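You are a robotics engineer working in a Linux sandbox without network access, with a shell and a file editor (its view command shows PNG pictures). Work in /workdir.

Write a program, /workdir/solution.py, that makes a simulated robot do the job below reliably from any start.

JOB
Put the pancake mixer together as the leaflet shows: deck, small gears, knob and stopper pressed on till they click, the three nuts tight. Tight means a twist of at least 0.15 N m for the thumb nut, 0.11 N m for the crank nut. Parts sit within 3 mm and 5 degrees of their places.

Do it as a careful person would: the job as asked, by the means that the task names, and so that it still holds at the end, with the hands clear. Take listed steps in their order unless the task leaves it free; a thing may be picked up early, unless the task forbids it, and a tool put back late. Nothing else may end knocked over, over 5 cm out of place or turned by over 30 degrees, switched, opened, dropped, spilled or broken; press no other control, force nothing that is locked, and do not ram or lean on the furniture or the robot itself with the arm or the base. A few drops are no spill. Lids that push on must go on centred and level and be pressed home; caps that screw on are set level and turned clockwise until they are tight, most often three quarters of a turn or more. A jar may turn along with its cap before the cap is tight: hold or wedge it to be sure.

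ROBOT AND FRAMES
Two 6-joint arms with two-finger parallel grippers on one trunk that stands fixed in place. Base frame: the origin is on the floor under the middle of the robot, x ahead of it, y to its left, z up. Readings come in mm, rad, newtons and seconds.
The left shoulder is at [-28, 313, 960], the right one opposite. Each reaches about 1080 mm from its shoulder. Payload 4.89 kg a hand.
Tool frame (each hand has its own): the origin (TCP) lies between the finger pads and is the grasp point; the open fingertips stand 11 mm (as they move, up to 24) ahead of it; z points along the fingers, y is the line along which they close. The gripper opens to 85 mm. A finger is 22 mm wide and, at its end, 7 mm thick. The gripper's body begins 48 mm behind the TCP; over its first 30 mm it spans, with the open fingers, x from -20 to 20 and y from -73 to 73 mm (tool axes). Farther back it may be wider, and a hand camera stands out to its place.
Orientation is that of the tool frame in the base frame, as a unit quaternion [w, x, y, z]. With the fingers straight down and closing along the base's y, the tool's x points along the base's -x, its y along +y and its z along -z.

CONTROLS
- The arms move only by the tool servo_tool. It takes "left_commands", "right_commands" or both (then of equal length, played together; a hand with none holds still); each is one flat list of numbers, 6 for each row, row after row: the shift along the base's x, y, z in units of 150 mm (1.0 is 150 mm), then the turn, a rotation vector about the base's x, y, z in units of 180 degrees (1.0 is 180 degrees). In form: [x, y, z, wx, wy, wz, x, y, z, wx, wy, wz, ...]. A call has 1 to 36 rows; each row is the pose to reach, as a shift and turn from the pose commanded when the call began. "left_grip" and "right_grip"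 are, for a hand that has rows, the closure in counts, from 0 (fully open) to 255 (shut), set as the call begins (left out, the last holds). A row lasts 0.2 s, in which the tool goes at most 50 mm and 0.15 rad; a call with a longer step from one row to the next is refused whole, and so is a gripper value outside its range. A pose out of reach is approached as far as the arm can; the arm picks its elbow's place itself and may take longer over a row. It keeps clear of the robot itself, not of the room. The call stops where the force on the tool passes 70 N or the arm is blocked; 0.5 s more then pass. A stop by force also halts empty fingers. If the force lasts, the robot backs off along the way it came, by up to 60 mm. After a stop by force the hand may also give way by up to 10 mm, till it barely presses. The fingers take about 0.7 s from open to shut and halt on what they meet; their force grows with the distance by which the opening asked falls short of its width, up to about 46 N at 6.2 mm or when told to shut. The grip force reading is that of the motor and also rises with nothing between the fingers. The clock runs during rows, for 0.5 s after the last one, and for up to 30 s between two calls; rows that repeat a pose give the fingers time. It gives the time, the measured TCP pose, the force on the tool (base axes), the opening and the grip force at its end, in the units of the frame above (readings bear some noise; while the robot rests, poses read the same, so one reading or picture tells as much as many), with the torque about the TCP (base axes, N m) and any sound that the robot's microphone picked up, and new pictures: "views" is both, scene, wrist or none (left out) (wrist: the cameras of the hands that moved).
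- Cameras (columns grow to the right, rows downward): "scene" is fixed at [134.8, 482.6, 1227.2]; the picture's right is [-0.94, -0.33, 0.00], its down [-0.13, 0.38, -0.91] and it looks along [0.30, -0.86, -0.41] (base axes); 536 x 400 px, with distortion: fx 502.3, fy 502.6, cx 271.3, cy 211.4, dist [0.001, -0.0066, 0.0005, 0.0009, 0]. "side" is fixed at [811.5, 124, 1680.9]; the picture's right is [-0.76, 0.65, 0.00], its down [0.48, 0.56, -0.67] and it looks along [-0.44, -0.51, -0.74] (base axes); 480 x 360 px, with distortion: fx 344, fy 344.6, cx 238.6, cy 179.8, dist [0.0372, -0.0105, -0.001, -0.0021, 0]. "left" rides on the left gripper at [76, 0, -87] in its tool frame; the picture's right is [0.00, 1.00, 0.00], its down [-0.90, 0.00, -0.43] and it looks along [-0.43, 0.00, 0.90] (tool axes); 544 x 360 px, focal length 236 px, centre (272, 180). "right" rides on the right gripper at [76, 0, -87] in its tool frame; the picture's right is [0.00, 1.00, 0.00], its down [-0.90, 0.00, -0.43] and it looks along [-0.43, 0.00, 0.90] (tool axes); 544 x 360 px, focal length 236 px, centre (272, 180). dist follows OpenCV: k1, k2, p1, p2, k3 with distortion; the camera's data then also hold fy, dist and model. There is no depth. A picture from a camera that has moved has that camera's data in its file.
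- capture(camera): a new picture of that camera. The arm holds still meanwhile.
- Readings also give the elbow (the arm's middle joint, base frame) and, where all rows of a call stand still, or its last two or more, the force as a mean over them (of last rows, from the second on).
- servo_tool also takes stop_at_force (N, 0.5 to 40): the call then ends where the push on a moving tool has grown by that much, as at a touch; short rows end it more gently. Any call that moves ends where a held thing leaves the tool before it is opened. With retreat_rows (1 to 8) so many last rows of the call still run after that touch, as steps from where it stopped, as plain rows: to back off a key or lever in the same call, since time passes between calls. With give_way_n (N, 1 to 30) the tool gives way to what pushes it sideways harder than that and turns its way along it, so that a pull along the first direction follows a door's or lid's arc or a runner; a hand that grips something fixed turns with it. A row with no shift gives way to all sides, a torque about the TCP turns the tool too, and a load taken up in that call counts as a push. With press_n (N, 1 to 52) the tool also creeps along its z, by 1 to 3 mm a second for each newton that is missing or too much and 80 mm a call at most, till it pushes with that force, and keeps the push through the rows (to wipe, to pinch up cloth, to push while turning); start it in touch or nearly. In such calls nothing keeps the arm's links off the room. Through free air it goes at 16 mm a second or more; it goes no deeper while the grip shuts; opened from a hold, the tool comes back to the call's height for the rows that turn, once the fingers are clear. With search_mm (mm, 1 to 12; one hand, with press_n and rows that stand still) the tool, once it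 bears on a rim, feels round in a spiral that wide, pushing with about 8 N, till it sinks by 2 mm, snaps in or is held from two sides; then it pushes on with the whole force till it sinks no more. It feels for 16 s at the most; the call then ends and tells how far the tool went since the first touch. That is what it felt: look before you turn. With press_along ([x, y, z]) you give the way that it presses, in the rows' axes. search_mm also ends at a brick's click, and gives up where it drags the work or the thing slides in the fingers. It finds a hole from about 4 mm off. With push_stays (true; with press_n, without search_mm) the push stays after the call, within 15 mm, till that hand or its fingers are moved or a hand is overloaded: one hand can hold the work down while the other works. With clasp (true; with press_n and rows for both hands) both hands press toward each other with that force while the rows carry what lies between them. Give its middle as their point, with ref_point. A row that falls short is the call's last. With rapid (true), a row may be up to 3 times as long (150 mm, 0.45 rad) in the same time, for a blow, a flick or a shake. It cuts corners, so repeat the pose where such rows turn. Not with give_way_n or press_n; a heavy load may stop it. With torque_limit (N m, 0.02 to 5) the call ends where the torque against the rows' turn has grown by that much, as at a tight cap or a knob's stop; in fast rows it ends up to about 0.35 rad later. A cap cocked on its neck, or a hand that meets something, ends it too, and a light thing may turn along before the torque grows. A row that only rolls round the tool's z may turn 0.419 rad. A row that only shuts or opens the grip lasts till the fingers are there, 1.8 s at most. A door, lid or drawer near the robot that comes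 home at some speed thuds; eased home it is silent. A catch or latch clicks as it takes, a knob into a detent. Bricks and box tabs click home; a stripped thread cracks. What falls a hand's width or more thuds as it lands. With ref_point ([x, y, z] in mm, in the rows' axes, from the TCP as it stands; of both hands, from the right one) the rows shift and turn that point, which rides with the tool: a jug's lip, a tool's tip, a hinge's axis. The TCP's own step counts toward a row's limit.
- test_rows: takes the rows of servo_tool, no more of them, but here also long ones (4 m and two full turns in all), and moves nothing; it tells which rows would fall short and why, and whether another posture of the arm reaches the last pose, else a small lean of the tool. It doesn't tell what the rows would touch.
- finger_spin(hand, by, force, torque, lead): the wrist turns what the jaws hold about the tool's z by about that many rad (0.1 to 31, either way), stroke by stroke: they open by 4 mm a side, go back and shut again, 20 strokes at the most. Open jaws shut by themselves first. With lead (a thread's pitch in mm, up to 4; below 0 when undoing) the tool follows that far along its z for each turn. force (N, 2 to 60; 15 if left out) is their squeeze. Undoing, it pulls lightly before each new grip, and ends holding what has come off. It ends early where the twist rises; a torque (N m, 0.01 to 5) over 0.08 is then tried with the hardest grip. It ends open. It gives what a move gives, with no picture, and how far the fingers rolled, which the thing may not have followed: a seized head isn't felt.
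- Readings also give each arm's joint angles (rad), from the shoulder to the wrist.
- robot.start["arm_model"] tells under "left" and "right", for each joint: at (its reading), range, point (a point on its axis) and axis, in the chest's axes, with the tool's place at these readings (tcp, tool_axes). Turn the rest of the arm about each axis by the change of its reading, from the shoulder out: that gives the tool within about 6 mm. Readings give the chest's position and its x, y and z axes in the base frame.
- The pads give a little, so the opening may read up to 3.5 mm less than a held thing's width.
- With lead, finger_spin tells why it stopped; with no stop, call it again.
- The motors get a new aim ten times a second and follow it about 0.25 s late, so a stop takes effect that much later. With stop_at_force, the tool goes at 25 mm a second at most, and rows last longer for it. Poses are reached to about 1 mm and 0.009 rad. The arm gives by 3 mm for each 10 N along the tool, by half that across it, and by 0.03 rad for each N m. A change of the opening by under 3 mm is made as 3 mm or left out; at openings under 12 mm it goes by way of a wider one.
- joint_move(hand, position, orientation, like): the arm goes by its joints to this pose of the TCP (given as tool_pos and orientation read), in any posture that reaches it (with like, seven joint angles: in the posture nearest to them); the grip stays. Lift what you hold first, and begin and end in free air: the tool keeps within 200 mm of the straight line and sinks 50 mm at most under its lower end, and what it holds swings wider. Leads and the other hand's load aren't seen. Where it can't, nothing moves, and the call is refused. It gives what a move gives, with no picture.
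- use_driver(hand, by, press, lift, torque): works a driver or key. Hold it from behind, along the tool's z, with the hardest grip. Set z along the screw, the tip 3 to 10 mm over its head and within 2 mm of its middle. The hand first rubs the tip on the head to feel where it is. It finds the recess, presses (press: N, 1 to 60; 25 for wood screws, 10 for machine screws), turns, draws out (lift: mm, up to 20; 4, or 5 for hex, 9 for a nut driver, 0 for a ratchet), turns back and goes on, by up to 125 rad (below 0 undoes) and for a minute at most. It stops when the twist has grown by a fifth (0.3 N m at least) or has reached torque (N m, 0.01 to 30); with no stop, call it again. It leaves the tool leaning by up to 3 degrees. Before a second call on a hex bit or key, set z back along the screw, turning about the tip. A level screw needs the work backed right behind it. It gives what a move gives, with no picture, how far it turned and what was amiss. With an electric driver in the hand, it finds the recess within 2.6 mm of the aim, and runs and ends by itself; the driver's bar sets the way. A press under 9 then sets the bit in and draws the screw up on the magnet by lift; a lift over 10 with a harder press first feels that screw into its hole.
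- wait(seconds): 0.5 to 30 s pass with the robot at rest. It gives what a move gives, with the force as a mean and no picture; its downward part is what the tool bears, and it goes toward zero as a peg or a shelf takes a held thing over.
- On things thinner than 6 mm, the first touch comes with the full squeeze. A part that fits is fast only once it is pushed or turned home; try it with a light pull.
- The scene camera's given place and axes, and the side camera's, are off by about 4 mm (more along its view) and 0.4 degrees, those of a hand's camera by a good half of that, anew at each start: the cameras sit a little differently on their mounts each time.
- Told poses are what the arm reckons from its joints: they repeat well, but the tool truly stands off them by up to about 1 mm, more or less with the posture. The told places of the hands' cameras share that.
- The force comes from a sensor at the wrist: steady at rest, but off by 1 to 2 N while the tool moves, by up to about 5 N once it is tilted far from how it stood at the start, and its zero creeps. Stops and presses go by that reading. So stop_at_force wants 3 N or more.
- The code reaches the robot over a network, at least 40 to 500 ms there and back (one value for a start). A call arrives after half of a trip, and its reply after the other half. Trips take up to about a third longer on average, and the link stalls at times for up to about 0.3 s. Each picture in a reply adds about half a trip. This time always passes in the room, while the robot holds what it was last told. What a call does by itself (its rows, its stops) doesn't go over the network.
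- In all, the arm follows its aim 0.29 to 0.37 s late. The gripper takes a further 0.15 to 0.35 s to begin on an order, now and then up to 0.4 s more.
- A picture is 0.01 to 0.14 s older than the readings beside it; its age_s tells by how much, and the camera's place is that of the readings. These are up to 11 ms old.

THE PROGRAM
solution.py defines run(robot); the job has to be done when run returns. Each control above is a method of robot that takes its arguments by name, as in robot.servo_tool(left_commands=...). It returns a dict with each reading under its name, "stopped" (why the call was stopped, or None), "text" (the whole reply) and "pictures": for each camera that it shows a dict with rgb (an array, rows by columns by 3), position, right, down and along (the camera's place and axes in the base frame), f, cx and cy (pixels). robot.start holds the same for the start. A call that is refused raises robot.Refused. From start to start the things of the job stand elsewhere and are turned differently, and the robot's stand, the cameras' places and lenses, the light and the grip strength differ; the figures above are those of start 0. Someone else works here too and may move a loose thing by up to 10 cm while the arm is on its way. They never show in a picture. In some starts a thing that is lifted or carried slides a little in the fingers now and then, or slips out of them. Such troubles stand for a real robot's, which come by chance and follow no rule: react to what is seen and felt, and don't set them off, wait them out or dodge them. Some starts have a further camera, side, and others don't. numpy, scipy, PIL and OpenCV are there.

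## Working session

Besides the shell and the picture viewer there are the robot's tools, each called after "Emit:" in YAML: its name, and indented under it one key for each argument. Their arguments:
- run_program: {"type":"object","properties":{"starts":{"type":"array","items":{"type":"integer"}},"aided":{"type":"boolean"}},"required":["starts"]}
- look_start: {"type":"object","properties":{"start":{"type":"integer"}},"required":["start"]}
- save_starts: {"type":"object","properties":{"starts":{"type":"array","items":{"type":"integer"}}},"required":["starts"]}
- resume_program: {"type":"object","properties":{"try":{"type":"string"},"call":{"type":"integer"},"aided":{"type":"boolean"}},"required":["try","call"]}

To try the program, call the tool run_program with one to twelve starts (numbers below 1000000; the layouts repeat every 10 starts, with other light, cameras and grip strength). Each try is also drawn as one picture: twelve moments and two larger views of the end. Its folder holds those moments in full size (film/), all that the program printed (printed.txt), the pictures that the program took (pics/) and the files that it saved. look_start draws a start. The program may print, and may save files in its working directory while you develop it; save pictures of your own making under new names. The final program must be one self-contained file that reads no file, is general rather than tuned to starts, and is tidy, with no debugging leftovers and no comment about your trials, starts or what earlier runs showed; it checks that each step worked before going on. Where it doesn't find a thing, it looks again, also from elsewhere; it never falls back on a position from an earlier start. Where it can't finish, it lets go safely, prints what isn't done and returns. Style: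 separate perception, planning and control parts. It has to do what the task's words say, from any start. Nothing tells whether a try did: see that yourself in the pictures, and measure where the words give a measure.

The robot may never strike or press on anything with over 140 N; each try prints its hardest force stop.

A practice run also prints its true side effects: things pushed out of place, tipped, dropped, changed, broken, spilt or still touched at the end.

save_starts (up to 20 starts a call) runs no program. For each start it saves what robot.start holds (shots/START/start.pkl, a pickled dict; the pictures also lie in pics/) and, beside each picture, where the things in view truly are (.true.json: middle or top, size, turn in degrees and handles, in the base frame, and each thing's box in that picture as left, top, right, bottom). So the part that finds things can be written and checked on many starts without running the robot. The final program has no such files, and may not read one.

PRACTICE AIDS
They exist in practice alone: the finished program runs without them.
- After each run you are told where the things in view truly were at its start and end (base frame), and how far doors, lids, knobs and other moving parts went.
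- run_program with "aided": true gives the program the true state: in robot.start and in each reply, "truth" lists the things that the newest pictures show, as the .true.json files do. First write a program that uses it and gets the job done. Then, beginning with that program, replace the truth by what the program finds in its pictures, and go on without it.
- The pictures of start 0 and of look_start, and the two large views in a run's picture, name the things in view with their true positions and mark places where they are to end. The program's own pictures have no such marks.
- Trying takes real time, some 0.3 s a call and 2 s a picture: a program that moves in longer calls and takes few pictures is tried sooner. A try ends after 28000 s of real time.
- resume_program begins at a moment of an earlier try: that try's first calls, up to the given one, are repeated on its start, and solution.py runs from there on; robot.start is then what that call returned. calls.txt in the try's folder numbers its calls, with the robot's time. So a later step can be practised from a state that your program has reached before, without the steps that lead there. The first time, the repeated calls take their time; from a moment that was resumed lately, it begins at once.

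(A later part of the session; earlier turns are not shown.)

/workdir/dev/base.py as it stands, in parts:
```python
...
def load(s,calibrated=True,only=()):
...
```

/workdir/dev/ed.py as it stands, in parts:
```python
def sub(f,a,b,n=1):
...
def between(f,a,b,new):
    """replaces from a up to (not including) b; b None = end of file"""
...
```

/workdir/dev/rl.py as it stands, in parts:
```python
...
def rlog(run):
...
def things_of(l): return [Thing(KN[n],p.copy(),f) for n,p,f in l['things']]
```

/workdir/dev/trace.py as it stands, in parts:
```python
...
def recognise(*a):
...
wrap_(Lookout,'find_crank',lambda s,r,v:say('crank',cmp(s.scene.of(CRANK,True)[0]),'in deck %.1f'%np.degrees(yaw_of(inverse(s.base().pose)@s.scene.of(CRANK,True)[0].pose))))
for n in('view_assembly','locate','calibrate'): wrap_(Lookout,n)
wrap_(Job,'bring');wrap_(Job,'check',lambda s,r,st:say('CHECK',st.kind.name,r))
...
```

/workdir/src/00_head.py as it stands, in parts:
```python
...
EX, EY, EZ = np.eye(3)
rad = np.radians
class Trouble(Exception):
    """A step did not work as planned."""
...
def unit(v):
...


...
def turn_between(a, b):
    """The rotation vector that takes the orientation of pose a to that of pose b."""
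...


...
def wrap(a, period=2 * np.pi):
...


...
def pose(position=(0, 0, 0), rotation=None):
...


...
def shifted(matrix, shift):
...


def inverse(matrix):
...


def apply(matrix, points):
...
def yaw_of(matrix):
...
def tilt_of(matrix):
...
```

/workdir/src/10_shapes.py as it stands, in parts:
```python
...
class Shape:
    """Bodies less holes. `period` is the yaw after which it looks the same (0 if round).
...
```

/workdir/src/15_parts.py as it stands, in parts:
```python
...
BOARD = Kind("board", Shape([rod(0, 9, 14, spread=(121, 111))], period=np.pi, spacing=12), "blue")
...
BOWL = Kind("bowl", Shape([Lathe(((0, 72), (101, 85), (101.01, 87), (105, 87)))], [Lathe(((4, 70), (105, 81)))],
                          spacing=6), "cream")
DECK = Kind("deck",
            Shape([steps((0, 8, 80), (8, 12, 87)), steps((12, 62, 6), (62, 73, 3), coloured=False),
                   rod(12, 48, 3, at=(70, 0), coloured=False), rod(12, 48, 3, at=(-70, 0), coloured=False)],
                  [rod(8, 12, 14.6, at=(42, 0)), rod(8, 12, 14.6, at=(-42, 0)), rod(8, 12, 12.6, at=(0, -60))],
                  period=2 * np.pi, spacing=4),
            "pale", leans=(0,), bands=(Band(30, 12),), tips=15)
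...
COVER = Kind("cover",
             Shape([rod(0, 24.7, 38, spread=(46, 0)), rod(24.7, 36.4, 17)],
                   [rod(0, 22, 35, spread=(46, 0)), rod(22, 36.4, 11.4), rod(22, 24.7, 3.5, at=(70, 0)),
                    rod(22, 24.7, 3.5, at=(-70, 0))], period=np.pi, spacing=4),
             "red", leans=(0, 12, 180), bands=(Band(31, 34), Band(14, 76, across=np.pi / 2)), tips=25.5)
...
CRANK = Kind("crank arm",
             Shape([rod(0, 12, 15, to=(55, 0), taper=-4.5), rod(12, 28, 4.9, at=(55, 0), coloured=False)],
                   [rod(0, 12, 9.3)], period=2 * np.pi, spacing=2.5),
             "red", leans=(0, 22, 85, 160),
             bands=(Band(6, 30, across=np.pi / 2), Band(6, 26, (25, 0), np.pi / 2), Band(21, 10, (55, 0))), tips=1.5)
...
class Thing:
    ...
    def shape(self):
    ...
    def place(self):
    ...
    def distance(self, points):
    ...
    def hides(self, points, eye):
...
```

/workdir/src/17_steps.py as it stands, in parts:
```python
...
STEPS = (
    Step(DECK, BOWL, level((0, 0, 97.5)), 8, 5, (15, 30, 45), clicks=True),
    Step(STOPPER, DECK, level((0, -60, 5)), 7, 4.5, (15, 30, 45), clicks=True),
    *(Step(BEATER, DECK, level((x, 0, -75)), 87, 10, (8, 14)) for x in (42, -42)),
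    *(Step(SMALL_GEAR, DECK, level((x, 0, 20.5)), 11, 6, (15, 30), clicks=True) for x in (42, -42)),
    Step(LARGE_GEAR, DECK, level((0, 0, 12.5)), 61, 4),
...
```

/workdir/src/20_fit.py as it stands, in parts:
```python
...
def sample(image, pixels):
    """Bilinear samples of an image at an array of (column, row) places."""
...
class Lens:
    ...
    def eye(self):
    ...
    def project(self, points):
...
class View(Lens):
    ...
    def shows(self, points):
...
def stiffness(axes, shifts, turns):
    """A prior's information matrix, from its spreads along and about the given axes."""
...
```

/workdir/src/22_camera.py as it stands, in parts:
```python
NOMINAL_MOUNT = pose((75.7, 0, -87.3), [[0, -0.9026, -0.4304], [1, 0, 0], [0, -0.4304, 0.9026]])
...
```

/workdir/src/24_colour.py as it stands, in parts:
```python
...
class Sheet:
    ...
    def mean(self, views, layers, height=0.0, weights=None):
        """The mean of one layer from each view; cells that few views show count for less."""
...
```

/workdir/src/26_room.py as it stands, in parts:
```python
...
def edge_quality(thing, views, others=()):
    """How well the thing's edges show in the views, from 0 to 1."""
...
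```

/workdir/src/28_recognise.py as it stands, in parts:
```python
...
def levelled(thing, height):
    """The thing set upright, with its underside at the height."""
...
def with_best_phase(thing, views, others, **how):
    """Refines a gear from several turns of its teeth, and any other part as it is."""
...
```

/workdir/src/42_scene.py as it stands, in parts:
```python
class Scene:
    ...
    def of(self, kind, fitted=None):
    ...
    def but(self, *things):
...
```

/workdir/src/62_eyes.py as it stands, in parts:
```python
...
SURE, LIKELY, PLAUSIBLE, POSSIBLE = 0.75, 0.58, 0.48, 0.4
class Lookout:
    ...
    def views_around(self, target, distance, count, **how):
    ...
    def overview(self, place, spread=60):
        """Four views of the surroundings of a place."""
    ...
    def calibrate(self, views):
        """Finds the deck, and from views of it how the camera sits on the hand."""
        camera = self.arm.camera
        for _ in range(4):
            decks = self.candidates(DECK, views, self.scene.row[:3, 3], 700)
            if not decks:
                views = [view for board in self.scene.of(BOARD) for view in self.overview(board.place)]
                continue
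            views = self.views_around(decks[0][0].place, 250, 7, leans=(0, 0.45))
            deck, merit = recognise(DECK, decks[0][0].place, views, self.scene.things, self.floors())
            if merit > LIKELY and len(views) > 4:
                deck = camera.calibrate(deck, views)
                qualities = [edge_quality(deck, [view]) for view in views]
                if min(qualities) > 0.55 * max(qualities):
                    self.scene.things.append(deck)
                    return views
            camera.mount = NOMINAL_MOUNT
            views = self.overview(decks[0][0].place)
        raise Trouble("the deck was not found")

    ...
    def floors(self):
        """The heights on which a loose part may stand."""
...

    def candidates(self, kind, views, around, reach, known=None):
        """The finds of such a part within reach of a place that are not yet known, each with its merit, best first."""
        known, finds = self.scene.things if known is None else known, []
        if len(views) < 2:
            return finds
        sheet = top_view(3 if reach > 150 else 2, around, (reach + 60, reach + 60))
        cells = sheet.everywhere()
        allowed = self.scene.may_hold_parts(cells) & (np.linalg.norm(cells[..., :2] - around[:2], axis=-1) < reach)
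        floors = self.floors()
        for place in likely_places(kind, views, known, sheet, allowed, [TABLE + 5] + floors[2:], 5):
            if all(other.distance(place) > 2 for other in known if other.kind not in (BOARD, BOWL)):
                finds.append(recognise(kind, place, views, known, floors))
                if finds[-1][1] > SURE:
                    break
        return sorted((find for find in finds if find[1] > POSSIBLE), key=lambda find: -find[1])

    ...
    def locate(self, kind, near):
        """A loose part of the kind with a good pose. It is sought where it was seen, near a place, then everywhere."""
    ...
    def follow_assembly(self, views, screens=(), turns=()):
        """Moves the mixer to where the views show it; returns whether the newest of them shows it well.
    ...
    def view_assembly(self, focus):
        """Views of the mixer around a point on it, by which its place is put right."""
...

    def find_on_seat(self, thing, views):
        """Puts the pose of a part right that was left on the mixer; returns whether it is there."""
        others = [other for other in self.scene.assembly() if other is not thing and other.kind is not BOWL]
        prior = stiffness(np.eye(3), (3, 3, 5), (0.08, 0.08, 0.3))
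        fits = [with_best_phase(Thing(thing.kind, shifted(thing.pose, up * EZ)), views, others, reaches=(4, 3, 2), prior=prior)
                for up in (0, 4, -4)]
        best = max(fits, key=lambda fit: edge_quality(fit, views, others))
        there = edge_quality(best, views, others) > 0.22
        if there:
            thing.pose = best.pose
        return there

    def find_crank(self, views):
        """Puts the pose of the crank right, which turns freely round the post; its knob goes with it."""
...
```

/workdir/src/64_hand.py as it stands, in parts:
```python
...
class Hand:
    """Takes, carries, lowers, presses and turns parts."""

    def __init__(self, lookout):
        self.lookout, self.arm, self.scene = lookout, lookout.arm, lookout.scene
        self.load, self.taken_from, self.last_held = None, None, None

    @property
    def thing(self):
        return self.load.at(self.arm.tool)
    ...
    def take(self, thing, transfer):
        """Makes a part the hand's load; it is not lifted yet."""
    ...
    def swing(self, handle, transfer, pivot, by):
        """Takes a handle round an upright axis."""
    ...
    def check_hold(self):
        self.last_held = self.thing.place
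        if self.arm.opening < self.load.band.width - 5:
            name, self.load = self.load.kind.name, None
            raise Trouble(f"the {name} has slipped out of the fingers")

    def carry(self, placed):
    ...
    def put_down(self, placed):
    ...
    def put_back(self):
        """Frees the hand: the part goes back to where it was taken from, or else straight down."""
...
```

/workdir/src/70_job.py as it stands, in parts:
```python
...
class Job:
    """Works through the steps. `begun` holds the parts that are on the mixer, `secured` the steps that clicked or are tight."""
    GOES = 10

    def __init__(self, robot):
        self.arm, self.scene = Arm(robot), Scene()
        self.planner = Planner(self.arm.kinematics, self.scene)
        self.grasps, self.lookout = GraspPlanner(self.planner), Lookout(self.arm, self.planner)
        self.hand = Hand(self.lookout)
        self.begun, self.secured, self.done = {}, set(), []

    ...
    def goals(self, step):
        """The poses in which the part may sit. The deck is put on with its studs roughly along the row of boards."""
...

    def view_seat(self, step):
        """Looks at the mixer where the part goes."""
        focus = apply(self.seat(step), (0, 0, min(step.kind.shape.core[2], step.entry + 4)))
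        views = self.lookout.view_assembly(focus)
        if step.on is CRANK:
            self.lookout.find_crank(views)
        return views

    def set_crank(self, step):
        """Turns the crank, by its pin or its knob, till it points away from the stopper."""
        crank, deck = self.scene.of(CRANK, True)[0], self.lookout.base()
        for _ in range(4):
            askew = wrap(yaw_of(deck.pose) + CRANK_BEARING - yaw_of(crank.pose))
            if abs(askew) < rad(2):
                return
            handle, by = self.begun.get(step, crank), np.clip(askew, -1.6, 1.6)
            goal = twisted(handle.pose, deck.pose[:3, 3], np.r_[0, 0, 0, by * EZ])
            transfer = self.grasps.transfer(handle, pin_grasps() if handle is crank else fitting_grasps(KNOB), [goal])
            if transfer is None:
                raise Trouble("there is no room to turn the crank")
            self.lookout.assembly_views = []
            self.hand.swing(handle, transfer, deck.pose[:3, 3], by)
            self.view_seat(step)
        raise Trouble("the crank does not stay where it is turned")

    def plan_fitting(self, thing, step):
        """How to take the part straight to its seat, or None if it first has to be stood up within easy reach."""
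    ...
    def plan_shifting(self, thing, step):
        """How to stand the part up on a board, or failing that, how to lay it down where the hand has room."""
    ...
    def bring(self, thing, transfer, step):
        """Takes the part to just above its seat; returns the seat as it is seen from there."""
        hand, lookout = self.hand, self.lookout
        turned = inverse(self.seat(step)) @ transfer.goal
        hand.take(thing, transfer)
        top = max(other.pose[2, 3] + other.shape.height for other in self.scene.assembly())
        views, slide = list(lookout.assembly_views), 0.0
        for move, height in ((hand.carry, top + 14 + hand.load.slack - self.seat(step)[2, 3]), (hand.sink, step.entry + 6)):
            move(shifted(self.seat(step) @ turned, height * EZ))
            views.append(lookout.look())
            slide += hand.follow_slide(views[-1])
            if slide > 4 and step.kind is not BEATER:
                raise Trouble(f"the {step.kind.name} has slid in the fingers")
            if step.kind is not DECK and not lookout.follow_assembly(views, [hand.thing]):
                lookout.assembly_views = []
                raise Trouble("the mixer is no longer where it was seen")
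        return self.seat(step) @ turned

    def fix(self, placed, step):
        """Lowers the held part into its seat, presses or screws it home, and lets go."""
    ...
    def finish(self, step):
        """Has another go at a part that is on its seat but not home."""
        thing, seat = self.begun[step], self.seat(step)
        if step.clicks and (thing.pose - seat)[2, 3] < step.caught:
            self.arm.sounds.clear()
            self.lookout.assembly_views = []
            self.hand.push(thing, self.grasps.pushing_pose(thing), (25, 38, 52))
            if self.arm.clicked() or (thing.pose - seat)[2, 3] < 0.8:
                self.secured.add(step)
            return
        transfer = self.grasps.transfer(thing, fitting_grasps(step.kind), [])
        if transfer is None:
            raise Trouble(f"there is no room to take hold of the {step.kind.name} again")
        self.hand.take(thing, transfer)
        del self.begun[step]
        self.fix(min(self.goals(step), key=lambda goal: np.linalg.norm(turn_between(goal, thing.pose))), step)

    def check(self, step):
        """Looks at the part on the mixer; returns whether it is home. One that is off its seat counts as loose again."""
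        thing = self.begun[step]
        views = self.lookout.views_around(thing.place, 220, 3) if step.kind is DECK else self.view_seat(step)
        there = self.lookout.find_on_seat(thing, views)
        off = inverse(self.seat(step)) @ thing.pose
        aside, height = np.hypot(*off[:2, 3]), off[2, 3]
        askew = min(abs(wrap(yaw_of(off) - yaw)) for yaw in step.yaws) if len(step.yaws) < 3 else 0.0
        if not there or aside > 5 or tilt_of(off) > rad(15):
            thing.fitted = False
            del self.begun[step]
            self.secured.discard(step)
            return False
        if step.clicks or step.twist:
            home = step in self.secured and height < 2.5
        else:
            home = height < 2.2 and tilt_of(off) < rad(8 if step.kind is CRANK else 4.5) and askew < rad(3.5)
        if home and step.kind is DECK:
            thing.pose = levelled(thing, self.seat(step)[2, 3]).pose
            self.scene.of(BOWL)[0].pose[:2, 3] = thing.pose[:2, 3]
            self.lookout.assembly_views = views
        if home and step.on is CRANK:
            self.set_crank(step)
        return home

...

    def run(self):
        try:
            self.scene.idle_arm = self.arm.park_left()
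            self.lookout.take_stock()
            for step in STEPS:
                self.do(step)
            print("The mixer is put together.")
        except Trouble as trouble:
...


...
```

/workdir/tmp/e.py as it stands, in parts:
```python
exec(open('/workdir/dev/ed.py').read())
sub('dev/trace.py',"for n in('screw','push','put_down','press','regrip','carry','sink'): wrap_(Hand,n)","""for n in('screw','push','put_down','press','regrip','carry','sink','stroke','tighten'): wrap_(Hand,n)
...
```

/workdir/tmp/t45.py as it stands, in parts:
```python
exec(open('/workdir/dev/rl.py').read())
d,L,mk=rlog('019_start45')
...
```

```bash
cd /workdir; cat src/15_parts.py; grep -n "ADVANCE\|Trying\|Giving\|inspect\|take \|CHECK\|SLID" runs/019_start43/printed.txt | cut -c1-190 | sed -n 1,50p; ls runs/*/log.pkl
```

```text
# ======================================================================================
# The things of the job
# ======================================================================================

TABLE = 740.0
BOARD_TOP = TABLE + 8.7


@dataclass(frozen=True)
class Band:
    """A place where the pads can close on a part. `across` is the bearing of the closing line, if it matters."""
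    height: float
    width: float
    at: tuple = (0, 0)
    across: float = None


@dataclass(frozen=True, eq=False)
class Kind:
    """A sort of thing. `leans` are the tilts (degrees) from which a search for its pose begins.

    It is fitted with the pads on its first band and the fingertips at the height `tips`.
    """
    name: str
    shape: Shape
    colour: str
    count: int = 1
    leans: tuple = tuple(range(0, 181, 18))
    bands: tuple = ()
    tips: float = 0.0


BOARD = Kind("board", Shape([rod(0, 9, 14, spread=(121, 111))], period=np.pi, spacing=12), "blue")
CUP = Kind("cup", Shape([rod(0, 36, 18.2)], [rod(3, 36, 14)], spacing=2.5), "blue")
CUP_PLACES = ((-100, 90, 9), (-25, 90, 9))
BOWL = Kind("bowl", Shape([Lathe(((0, 72), (101, 85), (101.01, 87), (105, 87)))], [Lathe(((4, 70), (105, 81)))],
                          spacing=6), "cream")
DECK = Kind("deck",
            Shape([steps((0, 8, 80), (8, 12, 87)), steps((12, 62, 6), (62, 73, 3), coloured=False),
                   rod(12, 48, 3, at=(70, 0), coloured=False), rod(12, 48, 3, at=(-70, 0), coloured=False)],
                  [rod(8, 12, 14.6, at=(42, 0)), rod(8, 12, 14.6, at=(-42, 0)), rod(8, 12, 12.6, at=(0, -60))],
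                  period=2 * np.pi, spacing=4),
            "pale", leans=(0,), bands=(Band(30, 12),), tips=15)
STOPPER = Kind("stopper", Shape([steps((0, 7.4, 12.2), (7.4, 10, 16), (10, 23, 8))]),
               "green", bands=(Band(17, 16), Band(8.5, 32)), tips=11.5)
BEATER = Kind("beater",
              Shape([steps((78, 87, 14), (87, 94.5, 17.9), (94.5, 106, 5)),
                     Lathe(((0, 8), (6, 12), (60, 12), (72, 3), (78, 3)), coloured=False, airy=True)], spacing=2.5),
              "dark", 2, leans=(0, 84), bands=(Band(101, 10), Band(90.5, 35.6), Band(48, 25)), tips=96.5)
SMALL_GEAR = Kind("small gear", Shape([rod(0, 12.3, 14, teeth=12)], [rod(0, 12.3, 5)], period=rad(30), spacing=1.5),
                  "orange", 2, leans=tuple(range(0, 91, 18)), bands=(Band(6.5, 23), Band(9.5, 23)), tips=2)
LARGE_GEAR = Kind("large gear",
                  Shape([rod(0, 8, 11), rod(8, 19.8, 32, teeth=30), steps((19.8, 37.3, 11), (37.3, 50, 9))], [rod(0, 50, 6.2)],
                        period=rad(12)),
                  "orange", bands=(Band(30, 22), Band(13, 59)), tips=22)
COVER = Kind("cover",
             Shape([rod(0, 24.7, 38, spread=(46, 0)), rod(24.7, 36.4, 17)],
                   [rod(0, 22, 35, spread=(46, 0)), rod(22, 36.4, 11.4), rod(22, 24.7, 3.5, at=(70, 0)),
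                    rod(22, 24.7, 3.5, at=(-70, 0))], period=np.pi, spacing=4),
             "red", leans=(0, 12, 180), bands=(Band(31, 34), Band(14, 76, across=np.pi / 2)), tips=25.5)
THUMB_NUT = Kind("thumb nut", Shape([rod(0, 4, 8), Lathe(((4, 11.9), (13.7, 11.9), (16, 11.1)))], [rod(0, 10, 3)], spacing=1.5),
                 "dark", 2, bands=(Band(10, 24),), tips=4.5)
CRANK = Kind("crank arm",
             Shape([rod(0, 12, 15, to=(55, 0), taper=-4.5), rod(12, 28, 4.9, at=(55, 0), coloured=False)],
                   [rod(0, 12, 9.3)], period=2 * np.pi, spacing=2.5),
             "red", leans=(0, 22, 85, 160),
             bands=(Band(6, 30, across=np.pi / 2), Band(6, 26, (25, 0), np.pi / 2), Band(21, 10, (55, 0))), tips=1.5)
CRANK_NUT = Kind("crank nut", Shape([Lathe(((0, 13.4), (3, 13.4), (4.5, 12.2), (13.7, 12.1), (16, 11.2)))], [rod(0, 10, 3)], spacing=1.5),
                 "pale", bands=(Band(10, 24),), tips=4.5)
KNOB = Kind("knob", Shape([Lathe(((0, 9.9), (8, 12.3), (20, 13.5), (25, 12.8), (29.7, 11.1)))], [rod(0, 16, 5)], spacing=1.5),
            "tan", bands=(Band(19, 26.5),), tips=10)
LARGEST_FIRST = (DECK, COVER, LARGE_GEAR, CRANK, BEATER, KNOB, STOPPER, SMALL_GEAR, THUMB_NUT, CRANK_NUT)


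@dataclass(eq=False)
class Thing:
    kind: Kind
    pose: np.ndarray
    fitted: bool = False

    @property
    def shape(self):
        return self.kind.shape

    @property
    def place(self):
        return apply(self.pose, self.shape.core)

    def distance(self, points):
        return self.shape.distance(apply(inverse(self.pose), points))

    def hides(self, points, eye):
        back = inverse(self.pose)
        return self.shape.hides(apply(back, points), apply(back, eye), depth=0.0)
2:[ 166 #72] ADVANCE deck (resume call 73)
4:[ 234 #84] inspect True deck [522.1  -3.2 784.4] tilt 6.4 yaw -15.4 | true -0.1 +0.2 -0.4 tilt 6 yaw -15 merits [93.1]
5:[ 234 #84] take deck band 0 pitch 0 off 0 depth 15.0 open 26 goal [ 577.2 -442.2  837.5] tilt 0
6:[ 248 #89]     take {} [522.9  -2.8 787.3] roll 0.04 F [ 0.   0.6 -0.3] tq 0.000 op 11.5  
7:[ 258 #93]   SLID 2.7 deck [ 577.1 -442.7  930.8] tilt 0.1 yaw -60.6 | true -0.1 -0.3 +0.2 tilt 0 yaw -60
14:[ 297 #109] CHECK deck True
16:[ 297 #109] ADVANCE stopper (resume call 110)
17:[ 315 #115] inspect True stopper [ 445.7 -135.7  760.2] tilt 0.0 yaw -0.2 | true +0.3 -0.3 -0.2 tilt 0 yaw 25 merits [113.8]
18:[ 315 #115] take stopper band 0 pitch 0 off 0 depth 5.5 open 30 goal [ 525.4 -472.1  842.5] tilt 0
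19:[ 329 #120]     take {} [ 446.1 -135.5  784.2] roll 0.09 F [-0.3 -0.1 -0.3] tq 0.000 op 15.7  
27:[ 373 #139] CHECK stopper True
29:[ 373 #139] ADVANCE beater (resume call 140)
30:[ 392 #145] inspect True beater [ 579.2 -619.7  801.7] tilt 0.0 yaw 0.0 | true -0.2 -0.3 +0.3 tilt 0 yaw -90 merits [104.7]
31:[ 392 #145] take beater band 0 pitch 0 off 0 depth 4.5 open 24 goal [ 598.4 -478.4  762.5] tilt 0
32:[ 406 #150]     take {} [ 579.  -619.6  869.5] roll -0.08 F [-0.3 -0.1 -0.3] tq -0.010 op 9.9  
36:Trying again: the beater has slipped out of the fingers.
37:[ 430 #160] ADVANCE beater (resume call 161)
39:[ 466 #172] inspect True beater [ 678.4 -820.3  755.6] tilt 86.4 yaw -60.6 | true -1.4 +0.3 +0.4 tilt 86 yaw 102 merits [100.5]
40:[ 466 #172] take beater band 1 pitch 105 off 0 depth 10.0 open 49.6 goal [ 555.7 -244.4  764. ] tilt 86
41:[ 482 #177]     take {} [ 711.2 -815.4  770.9] roll -0.94 F [0.3 1.  0.6] tq -0.070 op 36.0  
43:[ 505 #186] ADVANCE beater (resume call 187)
44:[ 521 #192] inspect True beater [ 519.3 -205.5  764.3] tilt 86.4 yaw 37.5 | true +0.7 -0.5 +0.7 tilt 86 yaw -135 merits [86.9]
45:[ 521 #192] take beater band 0 pitch 30 off 4 depth 3.0 open 24 goal [ 598.5 -478.3  762.5] tilt 0
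46:[ 546 #198]     take {} [ 475.2 -154.   774.7] roll -1.56 F [-0.2  3.9  0.3] tq -0.330 op 9.9  
48:Trying again: the beater met something on its way down.
50:[ 582 #212] ADVANCE beater (resume call 213)
51:[ 599 #218] inspect True beater [ 520.7 -205.2  764.3] tilt 86.4 yaw 37.7 | true +1.3 +0.2 +0.7 tilt 86 yaw -134 merits [88.5]
52:[ 599 #218] take beater band 0 pitch 30 off 4 depth 3.0 open 24 goal [ 598.4 -478.2  762.5] tilt 0
53:[ 623 #224]     take {} [ 476.6 -153.8  774.7] roll -1.58 F [0.1 3.8 0.1] tq -0.320 op 9.9  
55:Trying again: the beater met something on its way down.
57:[ 660 #238] ADVANCE beater (resume call 239)
58:[ 677 #244] inspect True beater [ 520.5 -206.   764.3] tilt 86.4 yaw 37.3 | true +1.5 -0.0 +0.7 tilt 86 yaw -135 merits [85.3]
59:[ 677 #244] take beater band 0 pitch 30 off 4 depth 3.0 open 24 goal [ 598.3 -478.3  762.5] tilt 0
60:[ 701 #250]     take {} [ 477.4 -154.8  776.1] roll -1.58 F [-0.8  5.5  0.4] tq -0.380 op 9.9  
62:Trying again: the beater met something on its way down.
64:[ 738 #264] ADVANCE beater (resume call 265)
65:[ 755 #270] inspect True beater [ 521.1 -207.1  764.3] tilt 86.4 yaw 36.7 | true +0.9 +0.1 +0.7 tilt 86 yaw -136 merits [89.1]
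66:[ 755 #270] take beater band 0 pitch 30 off 4 depth 3.0 open 24 goal [ 598.3 -478.3  762.5] tilt 0
67:[ 779 #276]     take {} [ 477.3 -154.8  775.9] roll -1.55 F [-0.3  4.1  1.2] tq -0.330 op 9.9  
69:Trying again: the beater met something on its way down.
70:[ 805 #285]   SLID 1.8 beater [ 520.3 -207.9  804.1] tilt 83.7 yaw 34.1 | true +0.7 -1.1 +0.9 tilt 84 yaw -137
72:[ 815 #290] ADVANCE beater (resume call 291)
73:[ 833 #296] inspect True beater [ 520.5 -208.6  764.3] tilt 86.4 yaw 35.6 | true +0.5 -0.4 +0.7 tilt 87 yaw -139 merits [87.6]
74:[ 833 #296] take beater band 0 pitch 30 off 4 depth 3.0 open 24 goal [ 598.3 -478.3  762.5] tilt 0
75:[ 859 #302]     take {} [ 478.4 -155.7  775.7] roll -1.52 F [-1.1  4.8 -0.1] tq -0.270 op 9.6  
77:Trying again: the beater met something on its way down.
78:[ 885 #311]   SLID 1.5 beater [ 520.2 -208.9  804.6] tilt 84.0 yaw 33.2 | true +0.8 -1.1 +0.4 tilt 84 yaw -138
80:[ 895 #316] ADVANCE beater (resume call 317)
81:[ 913 #322] inspect True beater [ 520.9 -209.4  764.3] tilt 86.4 yaw 35.1 | true +1.1 -0.6 +0.7 tilt 87 yaw -139 merits [88.7]
82:[ 913 #322] take beater band 0 pitch 30 off 4 depth 3.0 open 24 goal [ 598.3 -478.3  762.5] tilt 0
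runs/003_start0/log.pkl
runs/005_start0/log.pkl
runs/006_start2/log.pkl
runs/006_start9/log.pkl
runs/007_start1/log.pkl
runs/007_start10/log.pkl
runs/007_start3/log.pkl
runs/007_start4/log.pkl
runs/007_start5/log.pkl
runs/007_start6/log.pkl
runs/007_start7/log.pkl
runs/007_start8/log.pkl
runs/008_start7/log.pkl
runs/009_start8/log.pkl
runs/010_start8/log.pkl
runs/014_start32/log.pkl
runs/014_start37/log.pkl
runs/014_start38/log.pkl
runs/016_start31/log.pkl
runs/016_start37/log.pkl
runs/016_start38/log.pkl
runs/018_start30/log.pkl
runs/018_start31/log.pkl
runs/018_start33/log.pkl
runs/018_start34/log.pkl
runs/018_start38/log.pkl
runs/018_start47/log.pkl
runs/019_start40/log.pkl
runs/019_start43/log.pkl
runs/019_start45/log.pkl
runs/019_start48/log.pkl
```

```bash
cd /workdir; cat > tmp/t46.py <<'E'
exec(open('/workdir/dev/rl.py').read())
import sys
def test(kind,seat,views,known):
    others=[o for o in known if o.fitted and o.kind is not BOWL]
    thing=Thing(kind,seat)
    prior = stiffness(np.eye(3), (3, 3, 5), (0.08, 0.08, 0.3))
    fits = [with_best_phase(Thing(thing.kind, shifted(thing.pose, up * EZ)), views, others, reaches=(4, 3, 2), prior=prior) for up in (0, 4, -4)]
    best = max(fits, key=lambda fit: edge_quality(fit, views, others))
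    out=[]
    for v in views:
        pts=apply(best.pose,kind.shape.skin)
        ok=v.shows(pts)&~best.hides(pts+unit(v.eye-pts)*1.5,v.eye)
        ok&=np.min([np.abs(Shape.distance(kind.shape,kind.shape.skin))],0)<9
        for o in others: ok[ok]=~o.hides(pts[ok],v.eye)
        out.append(sample(v.layers[kind.colour],v.project(pts[ok]))) if ok.any() else None
    return edge_quality(best,views,others),np.concatenate(out+[np.zeros(1)]).mean(),np.linalg.norm((best.pose-seat)[:3,3])
for run in sys.argv[1:]:
    d,L,mk=rlog(run);i=0
    while i<len(L)-3:
        if all(l['name']=='view_assembly' for l in L[i:i+3]):
            views=[mk(l) for l in L[i:i+3]];known=things_of(L[i+3]);i+=3
            deck=[t for t in known if t.kind is DECK and t.fitted]
            if not deck: continue
            res=[];prev=None
            for st in STEPS[1:]:
                base=deck if st.on is DECK else [t for t in known if t.kind is st.on and t.fitted]
                if not base: break
                seat=base[0].pose@st.seat
                at=[t for t in known if t.kind is st.kind and t.fitted and np.linalg.norm((t.pose-seat)[:3,3])<8]
                if at: prev=(st,seat,at[0]);continue
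                res.append('NEG %-10s q %.2f c %.2f d %.1f'%(st.kind.name,*test(st.kind,seat,views,known)));break
            if prev: res.append('POS %-10s q %.2f c %.2f d %.1f'%(prev[0].kind.name,*test(prev[0].kind,prev[1],views,[t for t in known if t is not prev[2]])))
            print(run,L[i]['n'],' | '.join(res),flush=True)
        else: i+=1
E
(python3 tmp/t46.py 019_start48 019_start43 > tmp/o1 2>&1 & python3 tmp/t46.py 019_start40 018_start38 > tmp/o2 2>&1; wait); cat tmp/o1 tmp/o2 | cut -c10-
```

```text
48 164 NEG beater     q 0.17 c 0.32 d 24.0 | POS stopper    q 0.67 c 0.59 d 0.6
48 193 NEG beater     q 0.17 c 0.27 d 20.7 | POS beater     q 0.67 c 0.67 d 2.2
48 222 NEG small gear q 0.16 c 0.00 d 2.0 | POS beater     q 0.66 c 0.69 d 1.8
48 255 NEG small gear q 0.18 c 0.00 d 1.7 | POS small gear q 0.70 c 0.90 d 0.9
48 287 NEG large gear q 0.13 c 0.07 d 0.9 | POS small gear q 0.72 c 0.76 d 0.6
48 361 NEG cover      q 0.11 c 0.00 d 3.1 | POS large gear q 0.66 c 0.75 d 0.5
48 414 NEG thumb nut  q 0.12 c 0.00 d 4.2 | POS cover      q 0.63 c 0.46 d 0.5
48 493 NEG thumb nut  q 0.15 c 0.00 d 4.5 | POS thumb nut  q 0.70 c 0.36 d 1.0
48 569 NEG crank arm  q 0.15 c 0.34 d 4.6 | POS thumb nut  q 0.67 c 0.46 d 0.4
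48 598 NEG crank nut  q 0.32 c 0.09 d 6.1 | POS crank arm  q 0.66 c 0.71 d 2.2
48 674 NEG knob       q 0.20 c 0.00 d 6.6 | POS crank nut  q 0.53 c 0.91 d 0.6
48 680 NEG knob       q 0.16 c 0.00 d 1.2 | POS crank nut  q 0.54 c 0.88 d 0.4
48 694 NEG knob       q 0.14 c 0.00 d 5.9 | POS crank nut  q 0.55 c 0.90 d 0.3
43 141 NEG beater     q 0.17 c 0.22 d 19.4 | POS stopper    q 0.64 c 0.57 d 0.5
43 168 NEG beater     q 0.66 c 0.67 d 1.7 | POS stopper    q 0.67 c 0.54 d 0.5
40 120 NEG beater     q 0.22 c 0.18 d 17.5 | POS stopper    q 0.61 c 0.54 d 0.3
40 171 NEG beater     q 0.23 c 0.14 d 26.0 | POS beater     q 0.58 c 0.66 d 2.1
40 201 NEG small gear q 0.19 c 0.00 d 2.0 | POS beater     q 0.57 c 0.67 d 2.2
40 233 NEG small gear q 0.18 c 0.00 d 2.1 | POS small gear q 0.70 c 0.77 d 0.9
40 263 NEG large gear q 0.13 c 0.09 d 4.3 | POS small gear q 0.69 c 0.78 d 0.5
40 293 NEG cover      q 0.14 c 0.02 d 5.9 | POS large gear q 0.62 c 0.79 d 0.9
40 322 NEG thumb nut  q 0.09 c 0.00 d 6.5 | POS cover      q 0.58 c 0.50 d 0.3
40 400 NEG thumb nut  q 0.13 c 0.01 d 2.9 | POS thumb nut  q 0.65 c 0.31 d 0.5
40 479 NEG crank arm  q 0.17 c 0.40 d 4.5 | POS thumb nut  q 0.68 c 0.41 d 0.7
40 529 NEG crank nut  q 0.26 c 0.03 d 4.9 | POS crank arm  q 0.62 c 0.67 d 2.8
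40 548 NEG crank nut  q 0.27 c 0.02 d 4.9 | POS crank arm  q 0.66 c 0.67 d 2.7
40 567 NEG crank nut  q 0.28 c 0.02 d 5.2 | POS crank arm  q 0.65 c 0.66 d 2.8
40 586 NEG crank nut  q 0.28 c 0.04 d 5.5 | POS crank arm  q 0.64 c 0.66 d 2.8
40 605 NEG crank nut  q 0.27 c 0.02 d 5.8 | POS crank arm  q 0.64 c 0.67 d 2.6
40 624 NEG crank nut  q 0.27 c 0.01 d 4.8 | POS crank arm  q 0.64 c 0.67 d 2.3
40 642 NEG crank nut  q 0.27 c 0.02 d 4.1 | POS crank arm  q 0.63 c 0.68 d 2.9
40 661 NEG crank nut  q 0.26 c 0.02 d 5.8 | POS crank arm  q 0.62 c 0.66 d 3.0
38 139 NEG beater     q 0.17 c 0.15 d 30.1 | POS stopper    q 0.61 c 0.52 d 0.4
38 168 NEG beater     q 0.20 c 0.18 d 28.4 | POS beater     q 0.60 c 0.67 d 3.4
38 197 NEG small gear q 0.21 c 0.00 d 3.5 | POS beater     q 0.57 c 0.68 d 2.7
38 229 NEG small gear q 0.23 c 0.00 d 5.6 | POS small gear q 0.62 c 0.70 d 0.7
38 273 NEG large gear q 0.14 c 0.07 d 0.7 | POS small gear q 0.62 c 0.71 d 0.7
38 303 NEG cover      q 0.13 c 0.01 d 4.3 | POS large gear q 0.56 c 0.77 d 0.4
38 332 NEG thumb nut  q 0.15 c 0.00 d 3.6 | POS cover      q 0.55 c 0.42 d 0.8
38 435 NEG thumb nut  q 0.16 c 0.00 d 2.4 | POS thumb nut  q 0.66 c 0.34 d 4.0
38 527 NEG thumb nut  q 0.17 c 0.00 d 2.8 | POS thumb nut  q 0.66 c 0.33 d 2.2
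38 581 NEG thumb nut  q 0.17 c 0.00 d 1.2 | POS thumb nut  q 0.62 c 0.29 d 0.9
38 667 NEG crank arm  q 0.15 c 0.42 d 3.6 | POS thumb nut  q 0.65 c 0.44 d 0.8
38 716 NEG crank nut  q 0.30 c 0.06 d 3.4 | POS crank arm  q 0.59 c 0.71 d 2.1
38 818 NEG knob       q 0.13 c 0.00 d 5.2 | POS crank nut  q 0.47 c 0.89 d 0.3
38 824 NEG knob       q 0.19 c 0.00 d 6.2 | POS crank nut  q 0.44 c 0.91 d 1.2
38 862 NEG knob       q 0.19 c 0.00 d 1.0 | POS crank nut  q 0.45 c 0.89 d 1.2
38 869 NEG knob       q 0.13 c 0.00 d 6.8 | POS crank nut  q 0.50 c 0.90 d 1.3
38 929 NEG knob       q 0.17 c 0.00 d 6.2 | POS crank nut  q 0.45 c 0.88 d 1.3
38 945 NEG knob       q 0.20 c 0.00 d 7.0 | POS crank nut  q 0.45 c 0.89 d 1.4
38 957 NEG knob       q 0.19 c 0.00 d 2.6 | POS crank nut  q 0.45 c 0.90 d 1.3
38 969 NEG knob       q 0.19 c 0.00 d 4.7 | POS crank nut  q 0.46 c 0.90 d 1.3
38 981 NEG knob       q 0.22 c 0.00 d 6.1 | POS crank nut  q 0.43 c 0.87 d 1.2
38 993 NEG knob       q 0.20 c 0.00 d 7.6 | POS crank nut  q 0.45 c 0.89 d 1.1
38 1005 NEG knob       q 0.20 c 0.00 d 6.4 | POS crank nut  q 0.44 c 0.88 d 1.1
```

```bash
cd /workdir; cat dev/ed.py; cat > tmp/e1.py <<'E'
exec(open('/workdir/dev/ed.py').read())
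sub('62_eyes','''            decks = self.candidates(DECK, views, self.scene.row[:3, 3], 700)
            if not decks:
                views = [view for board in self.scene.of(BOARD) for view in self.overview(board.place)]
                continue
            views = self.views_around(decks[0][0].place, 250, 7, leans=(0, 0.45))
            deck, merit = recognise(DECK, decks[0][0].place, views, self.scene.things, self.floors())
            if merit > LIKELY and len(views) > 4:
                deck = camera.calibrate(deck, views)
                qualities = [edge_quality(deck, [view]) for view in views]
                if min(qualities) > 0.55 * max(qualities):
                    self.scene.things.append(deck)
                    return views
            camera.mount = NOMINAL_MOUNT
            views = self.overview(decks[0][0].place)
''','''            for guess, _ in self.candidates(DECK, views, self.scene.row[:3, 3], 700, least=0.15)[:1]:
                views = self.views_around(guess.place, 250, 7, leans=(0, 0.45))
                deck, _ = recognise(DECK, guess.place, views, self.scene.things, self.floors())
                if deck and len(views) > 4:
                    deck = camera.calibrate(deck, views)
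                    qualities = [edge_quality(deck, [view]) for view in views]
                    if min(qualities) > max(0.55 * max(qualities), 0.3):
                        self.scene.things.append(deck)
                        return views
            camera.mount = NOMINAL_MOUNT
            views = [view for board in self.scene.of(BOARD) for view in self.overview(board.place, 80)]
''')
sub('62_eyes','def candidates(self, kind, views, around, reach, known=None):','def candidates(self, kind, views, around, reach, known=None, least=POSSIBLE):')
sub('62_eyes','if find[1] > POSSIBLE)','if find[1] > least)')
sub('62_eyes','''    def find_on_seat(self, thing, views):
        """Puts the pose of a part right that was left on the mixer; returns whether it is there."""''','''    def find_on_seat(self, thing, views, needed):
        """Puts the pose of a part on the mixer right; returns whether its edges show as well as needed."""''')
sub('62_eyes','there = edge_quality(best, views, others) > 0.22','there = edge_quality(best, views, others) > needed')
between('70_job','    def view_seat(self, step):','    def set_crank','''    def view_seat(self, step):
        """Looks at the mixer where the part goes."""
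        lookout, focus = self.lookout, apply(self.seat(step), (0, 0, min(step.kind.shape.core[2], step.entry + 4)))
        if step.kind is DECK and step in self.begun:
            lookout.assembly_views = lookout.views_around(focus, 220, 3)
        else:
            lookout.view_assembly(focus)
        if step.on is CRANK:
            lookout.find_crank(lookout.assembly_views)

''')
between('70_job','    def check(self, step):','    def run(self):','''    def find_dropped(self, step):
        """Takes note of a part that has dropped out of the fingers right onto its seat."""
        scene, dropped = self.scene, self.hand.dropped[step.kind]
        thing = Thing(step.kind, self.nearest_goal(step, dropped.pose), fitted=True)
        if self.lookout.find_on_seat(thing, self.lookout.assembly_views, 0.36):
            scene.things = scene.but(*(other for other in scene.of(step.kind, False) if other.distance(thing.place) < 3)) + [thing]
            self.begun[step] = thing

    def check(self, step):
        """Looks at the part's seat; returns whether it is home there. One that is off its seat counts as loose again."""
        lookout = self.lookout
        if not lookout.assembly_views or step.on is CRANK:
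            self.view_seat(step)
        if step not in self.begun and step.kind in self.hand.dropped:
            self.find_dropped(step)
        if step not in self.begun:
            return False
        thing = self.begun[step]
        there = lookout.find_on_seat(thing, lookout.assembly_views, 0.25)
        off = inverse(self.seat(step)) @ thing.pose
        aside, height, tilt = np.hypot(*off[:2, 3]), off[2, 3], tilt_of(off)
        askew = min(abs(wrap(yaw_of(off) - yaw)) for yaw in step.yaws) if step.kind is COVER else 0.0
        if not there or aside > 5 or tilt > rad(15):
            thing.fitted = False
            del self.begun[step]
            self.secured.discard(step)
            return False
        if step.clicks or step.twist:
            return step in self.secured and height < 2.5
        return height < 2.2 + 15 * tilt and tilt < rad(9 if step.kind is CRANK else 4.5) and askew < rad(3.5)

    def advance(self, step):
        """One go at bringing the part nearer to home."""
        if step in self.begun:
            return self.finish(step)
        if step.on is CRANK:
            self.set_crank(step)
        near = self.hand.dropped[step.kind].place if step.kind in self.hand.dropped else self.seat(step)[:3, 3]
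        thing = self.lookout.locate(step.kind, near)
        transfer = self.plan_fitting(thing, step)
        if transfer:
            return self.fix(self.bring(thing, transfer, step), step)
        transfer = self.plan_shifting(thing, step)
        self.hand.take(thing, transfer)
        self.hand.put_down(transfer.goal)

    def conclude(self, step):
        """What is left to do once the part is home."""
        thing = self.begun[step]
        if step.kind is DECK:
            thing.pose = levelled(thing, self.seat(step)[2, 3]).pose
            self.scene.of(BOWL)[0].pose[:2, 3] = thing.pose[:2, 3]
        if step.on is CRANK:
            self.set_crank(step)
        self.done.append(step)
        print(f"The {step.kind.name} is in place.")

    def do(self, step):
        goes = self.GOES
        while goes > 0:
            goes -= 1
            try:
                if self.check(step):
                    return self.conclude(step)
                if goes:
                    self.advance(step)
            except Trouble as trouble:
                print(f"Trying again: {trouble}.")
                self.hand.put_back()
                self.lookout.assembly_views = []
                goes -= 3 * isinstance(trouble, Lost)
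        raise Trouble(f"the {step.kind.name} could not be fitted")

''')
sub('70_job','GOES = 10','GOES = 12')
sub('70_job','''        self.fix(min(self.goals(step), key=lambda goal: np.linalg.norm(turn_between(goal, thing.pose))), step)''','''        self.fix(self.nearest_goal(step, thing.pose), step)''')
sub('70_job','''    def view_seat(self, step):''','''    def nearest_goal(self, step, placed):
        return min(self.goals(step), key=lambda goal: np.linalg.norm(turn_between(goal, placed)))

    def view_seat(self, step):''')
sub('70_job','''            if step.kind is not DECK and not lookout.follow_assembly(views, [hand.thing]):
                lookout.assembly_views = []
''','''            if step.kind is not DECK and not lookout.follow_assembly(views, [hand.thing]):
''')
sub('70_job','''            self.lookout.assembly_views = []
            self.hand.swing(''','''            self.hand.swing(''')
sub('64_hand','self.load, self.taken_from, self.last_held = None, None, None','self.load, self.taken_from, self.dropped = None, None, {}')
sub('64_hand','''        self.last_held = self.thing.place
        if self.arm.opening < self.load.band.width - 5:
            name, self.load = self.load.kind.name, None
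            raise Trouble(f"the {name} has slipped out of the fingers")''','''        if self.arm.opening < self.load.band.width - 5:
            kind = self.load.kind
            self.dropped[kind], self.load = self.thing, None
            raise Trouble(f"the {kind.name} has slipped out of the fingers")''')
sub('64_hand','"""Takes, carries, lowers, presses and turns parts."""','"""Takes, carries, lowers, presses and turns parts. `dropped` tells where a part of a kind last left the fingers."""')
E
python3 tmp/e1.py; cat src/60_arm.py; cat dev/t15.py
```

```text
def sub(f,a,b,n=1):
    f='/workdir/'+f;s=open(f).read(); assert a in s,(f,a); open(f,'w').write(s.replace(a,b) if n==0 else s.replace(a,b,n))
def between(f,a,b,new):
    """replaces from a up to (not including) b; b None = end of file"""
    f='/workdir/'+f;s=open(f).read(); i=s.index(a); j=len(s) if b is None else s.index(b,i+len(a)); open(f,'w').write(s[:i]+new+s[j:])

# ======================================================================================
# Control: the arm
# ======================================================================================

COMPLIANCE = np.array([0.15, 0.15, 0.3])


def pose_in(reading, side):
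    w, x, y, z = reading[side + "_orientation"]
    return pose(reading[side + "_tool_pos"], Rotation.from_quat([x, y, z, w]).as_matrix())


def rows_from(origin, tools):
    return [float(value) for tool in tools
            for value in np.r_[(tool[:3, 3] - origin[:3, 3]) / 150, turn_between(origin, tool) / np.pi]]


def counts_for(opening):
    return int(np.interp(opening, (0, 8.4, 18.4, 24.8, 32.4, 45.2, 54.8, 72.4, 85), (255, 230, 200, 180, 160, 120, 90, 40, 0)))


class Arm:
    """Moves the right hand, and keeps its newest readings and what the microphone has heard."""

    def __init__(self, robot):
        self.robot, self.reading, self.sounds = robot, robot.start, []
        self.kinematics, self.camera = Kinematics(robot.start), HandCamera()

    @property
    def tool(self):
        return pose_in(self.reading, "right")

    @property
    def opening(self):
        return self.reading["right_opening"]

    @property
    def force(self):
        return np.array(self.reading["right_force"])

    @property
    def twist(self):
        return self.reading["right_torque"][2]

    def clicked(self):
        return any(word in sound for sound in self.sounds for word in ("snap", "click"))

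    def servo(self, rows, grip=None, **options):
        """One call of the servo; returns why it stopped early, if it did."""
        if grip is not None:
            options["right_grip"] = counts_for(grip)
        try:
            self.reading = self.robot.servo_tool(right_commands=rows, **options)
        except self.robot.Refused as refusal:
            raise Trouble(f"the robot refused a move: {refusal}") from refusal
        self.sounds += [line for line in self.reading["text"].splitlines() if "heard" in line]
        return self.reading["stopped"]

    def stay(self, rows=1, **options):
        return self.servo([0.0] * 6 * rows, **options)

    def grip(self, opening):
        self.stay(grip=opening)

    def follow(self, legs, **options):
        """Plays the legs of a route, with a short rest at each corner; returns why it stopped early, if it did."""
        tools = [tool for leg in legs for tool in leg + leg[-1:] * 2][:-1]
        while tools:
            origin = self.tool
            turns = np.cumsum([np.linalg.norm(turn_between(a, b)) for a, b in zip([origin] + tools, tools)])
            count = min(36, int(np.sum(turns < 2.9)))
            stopped = self.servo(rows_from(origin, tools[:count]), **options)
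            if stopped:
                return stopped
            if np.linalg.norm(self.tool[:3, 3] - tools[count - 1][:3, 3]) > 6:
                return "the hand fell short of its aim"
            tools = tools[count:]
        return None

    def move(self, goal, **options):
        return self.follow([self.kinematics.path(self.tool, goal)], **options)

    def feel(self, goal, force, pace=2.5):
        """Goes slowly to the goal, by `pace` in each row; returns whether it met something on the way."""
        origin = self.tool
        count = int(np.clip(np.linalg.norm((goal - origin)[:3, 3]) / pace + 1, 1, 35))
        rows = np.outer(np.minimum(np.arange(1, count + 2) / count, 1), rows_from(origin, [goal]))
        return bool(self.servo(rows.ravel().tolist(), stop_at_force=force))

    def ease(self, free=0.0):
        """Gives way till the force is back at what it reads when the hand is free."""
        self.servo([*(COMPLIANCE * (self.force - free) / 150), 0.0, 0.0, 0.0])

    def roll(self, by, shift=np.zeros(3), pace=0.4, **options):
        """Turns the hand clockwise as seen from above."""
        count = int(abs(by) / pace) + 1
        return self.servo(np.outer(np.arange(1, count + 1) / count, np.r_[shift / 150, -by / np.pi * EZ]).ravel().tolist(), **options)

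    def look(self):
        self.stay(views="wrist")
        return self.camera.view(self.reading["pictures"]["right"], self.tool, self.opening)

    def park_left(self):
        """Takes the left hand out of the way; returns points along that arm."""
        origin = pose_in(self.reading, "left")
        above = shifted(origin, max(TABLE + 380 - origin[2, 3], 0) * EZ)
        aside = pose((380, 560, TABLE + 440), origin[:3, :3])
        tools = [shifted(a, share * (b - a)[:3, 3]) for a, b, count in ((origin, above, 5), (above, aside, 26))
                 for share in np.arange(1, count + 1) / count]
        self.reading = self.robot.servo_tool(left_commands=rows_from(origin, tools))
        hand = pose_in(self.reading, "left")
        joints = [hand[:3, 3], apply(hand, (0, 0, -280)), np.array(self.reading["left_elbow"])]
        return np.vstack([np.linspace(a, b, 5) for a, b in zip(joints, joints[1:])])
from base import *
KINDS={k.name:k for k in (BOARD,CUP,BOWL)+LARGEST_FIRST}
class R:
    class Refused(Exception): pass
for s in map(int,sys.argv[1:]):
    sc=pickle.load(open(f'/workdir/tmp/scene{s}.pkl','rb'));r=R();r.start=sc['start'];j=Job(r);S=j.scene;S.unexplored=0
    S.things=[Thing(KINDS[n],p,n=='bowl') for n,p in sc['things']];S.row=sc['row'];S.leaflet=sc['leaflet'];k=j.arm.kinematics
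    d,L,vs,cam=load(s,True,('survey','board'));S.leaflet=refine_leaflet(S.leaflet,[v for v in vs if v])
    for u in d['things']:
        if u['name']=='leaflet': E=inverse(level([*u['centre'][:2],740],rad(u['yaw']))@level([0,-97,0]))@S.leaflet;print(s,'leaflet',E[:2,3].round(),np.degrees(yaw_of(E)).round(1))
    for t in S.of(BEATER):
        if tilt_of(t.pose)>1: t.pose=laid_down(t,S.things).pose
    def show(tag,t,tr,t0):
        L=tr.load;pick=t.pose@inverse(L.held);put=tr.goal@inverse(L.held);p=apply(L.held,L.pinched)
        c=[j.grasps.crowding(pick,L.band.width,tr.opening,[t]),j.grasps.crowding(put,L.band.width,L.band.width+8,[t])]
        if tag=='LAY' or tag!='fit' and (max(c)>.3 or angle(L.held[:3,2],-EZ)>.6 or time.time()-t0>6) or 9>max(c)>1.2 or time.time()-t0>6 or tag=='fit' and angle(L.held[:3,2],-EZ)>.1 or tr.opening-L.band.width<10:
            print(s,tag,t.kind.name,'tilt %.0f'%np.degrees(tilt_of(t.pose)),'band',t.kind.bands.index(L.band),'pitch %.0f off %.0f depth %.1f'%(np.degrees(angle(L.held[:3,2],-EZ)),p[0],fingertip(L.band.width)-p[2]),'open+%.0f'%(tr.opening-L.band.width),'steep %.0f %.0f'%tuple(np.degrees([angle(x[:3,2],-EZ) for x in (pick,put)])),'crowd',np.array(c),'%.1fs'%(time.time()-t0))
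        S.things.remove(t)
        try: j.planner.route(shifted(pick,LIFT*EZ),shifted(put,(LIFT if tag!='fit' else (924-tr.goal[2,3] if step.kind is not DECK else 22)+L.slack)*EZ),[L.band.width],L)
        except Trouble as e:
            g=shifted(put,max(step.entry+6,924-tr.goal[2,3])*EZ);print('   ROUTE',t.kind.name,pick[:3,3],g[:3,3],k.roll(pick),k.roll(g),[round(float(j.planner.room(shifted(x,h*EZ),[L.band.width],L)),1) for x in (pick,g) for h in (0,20,60,150)])
        S.things.append(t)
    for step in STEPS:
        t=S.of(step.kind,False)[0];t0=time.time();tr=j.plan_fitting(t,step)
        for n in range(3):
            if tr is not None: break
            try: tr=j.plan_shifting(t,step)
            except Trouble as e: print(s,e);break
            show('stand' if tilt_of(tr.goal)<.1 else 'LAY',t,tr,t0);t.pose=shifted(tr.goal,-3*EZ);t0=time.time();tr=j.plan_fitting(t,step)
        if tr is None: print(s,'NO FIT',t.kind.name,t.pose[:3,3],j.seat(step)[:3,3]);t.pose=j.seat(step);t.fitted=True;continue
        show('fit',t,tr,t0);t.pose=tr.goal;t.fitted=TrueTraceback (most recent call last):
  File "/workdir/tmp/e1.py", line 2, in <module>
    sub('62_eyes','''            decks = self.candidates(DECK, views, self.scene.row[:3, 3], 700)
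    ~~~^^^^^^^^^^^^^^^^^^^^^^^^^^^^^^^^^^^^^^^^^^^^^^^^^^^^^^^^^^^^^^^^^^^^^^^^^^^^^^^^^^^^^^^^^^
                if not decks:
                ^^^^^^^^^^^^^
    ...<22 lines>...
                views = [view for board in self.scene.of(BOARD) for view in self.overview(board.place, 80)]
                ^^^^^^^^^^^^^^^^^^^^^^^^^^^^^^^^^^^^^^^^^^^^^^^^^^^^^^^^^^^^^^^^^^^^^^^^^^^^^^^^^^^^^^^^^^^
    ''')
    ^^^^
  File "<string>", line 2, in sub
FileNotFoundError: [Errno 2] No such file or directory: '/workdir/62_eyes'
```

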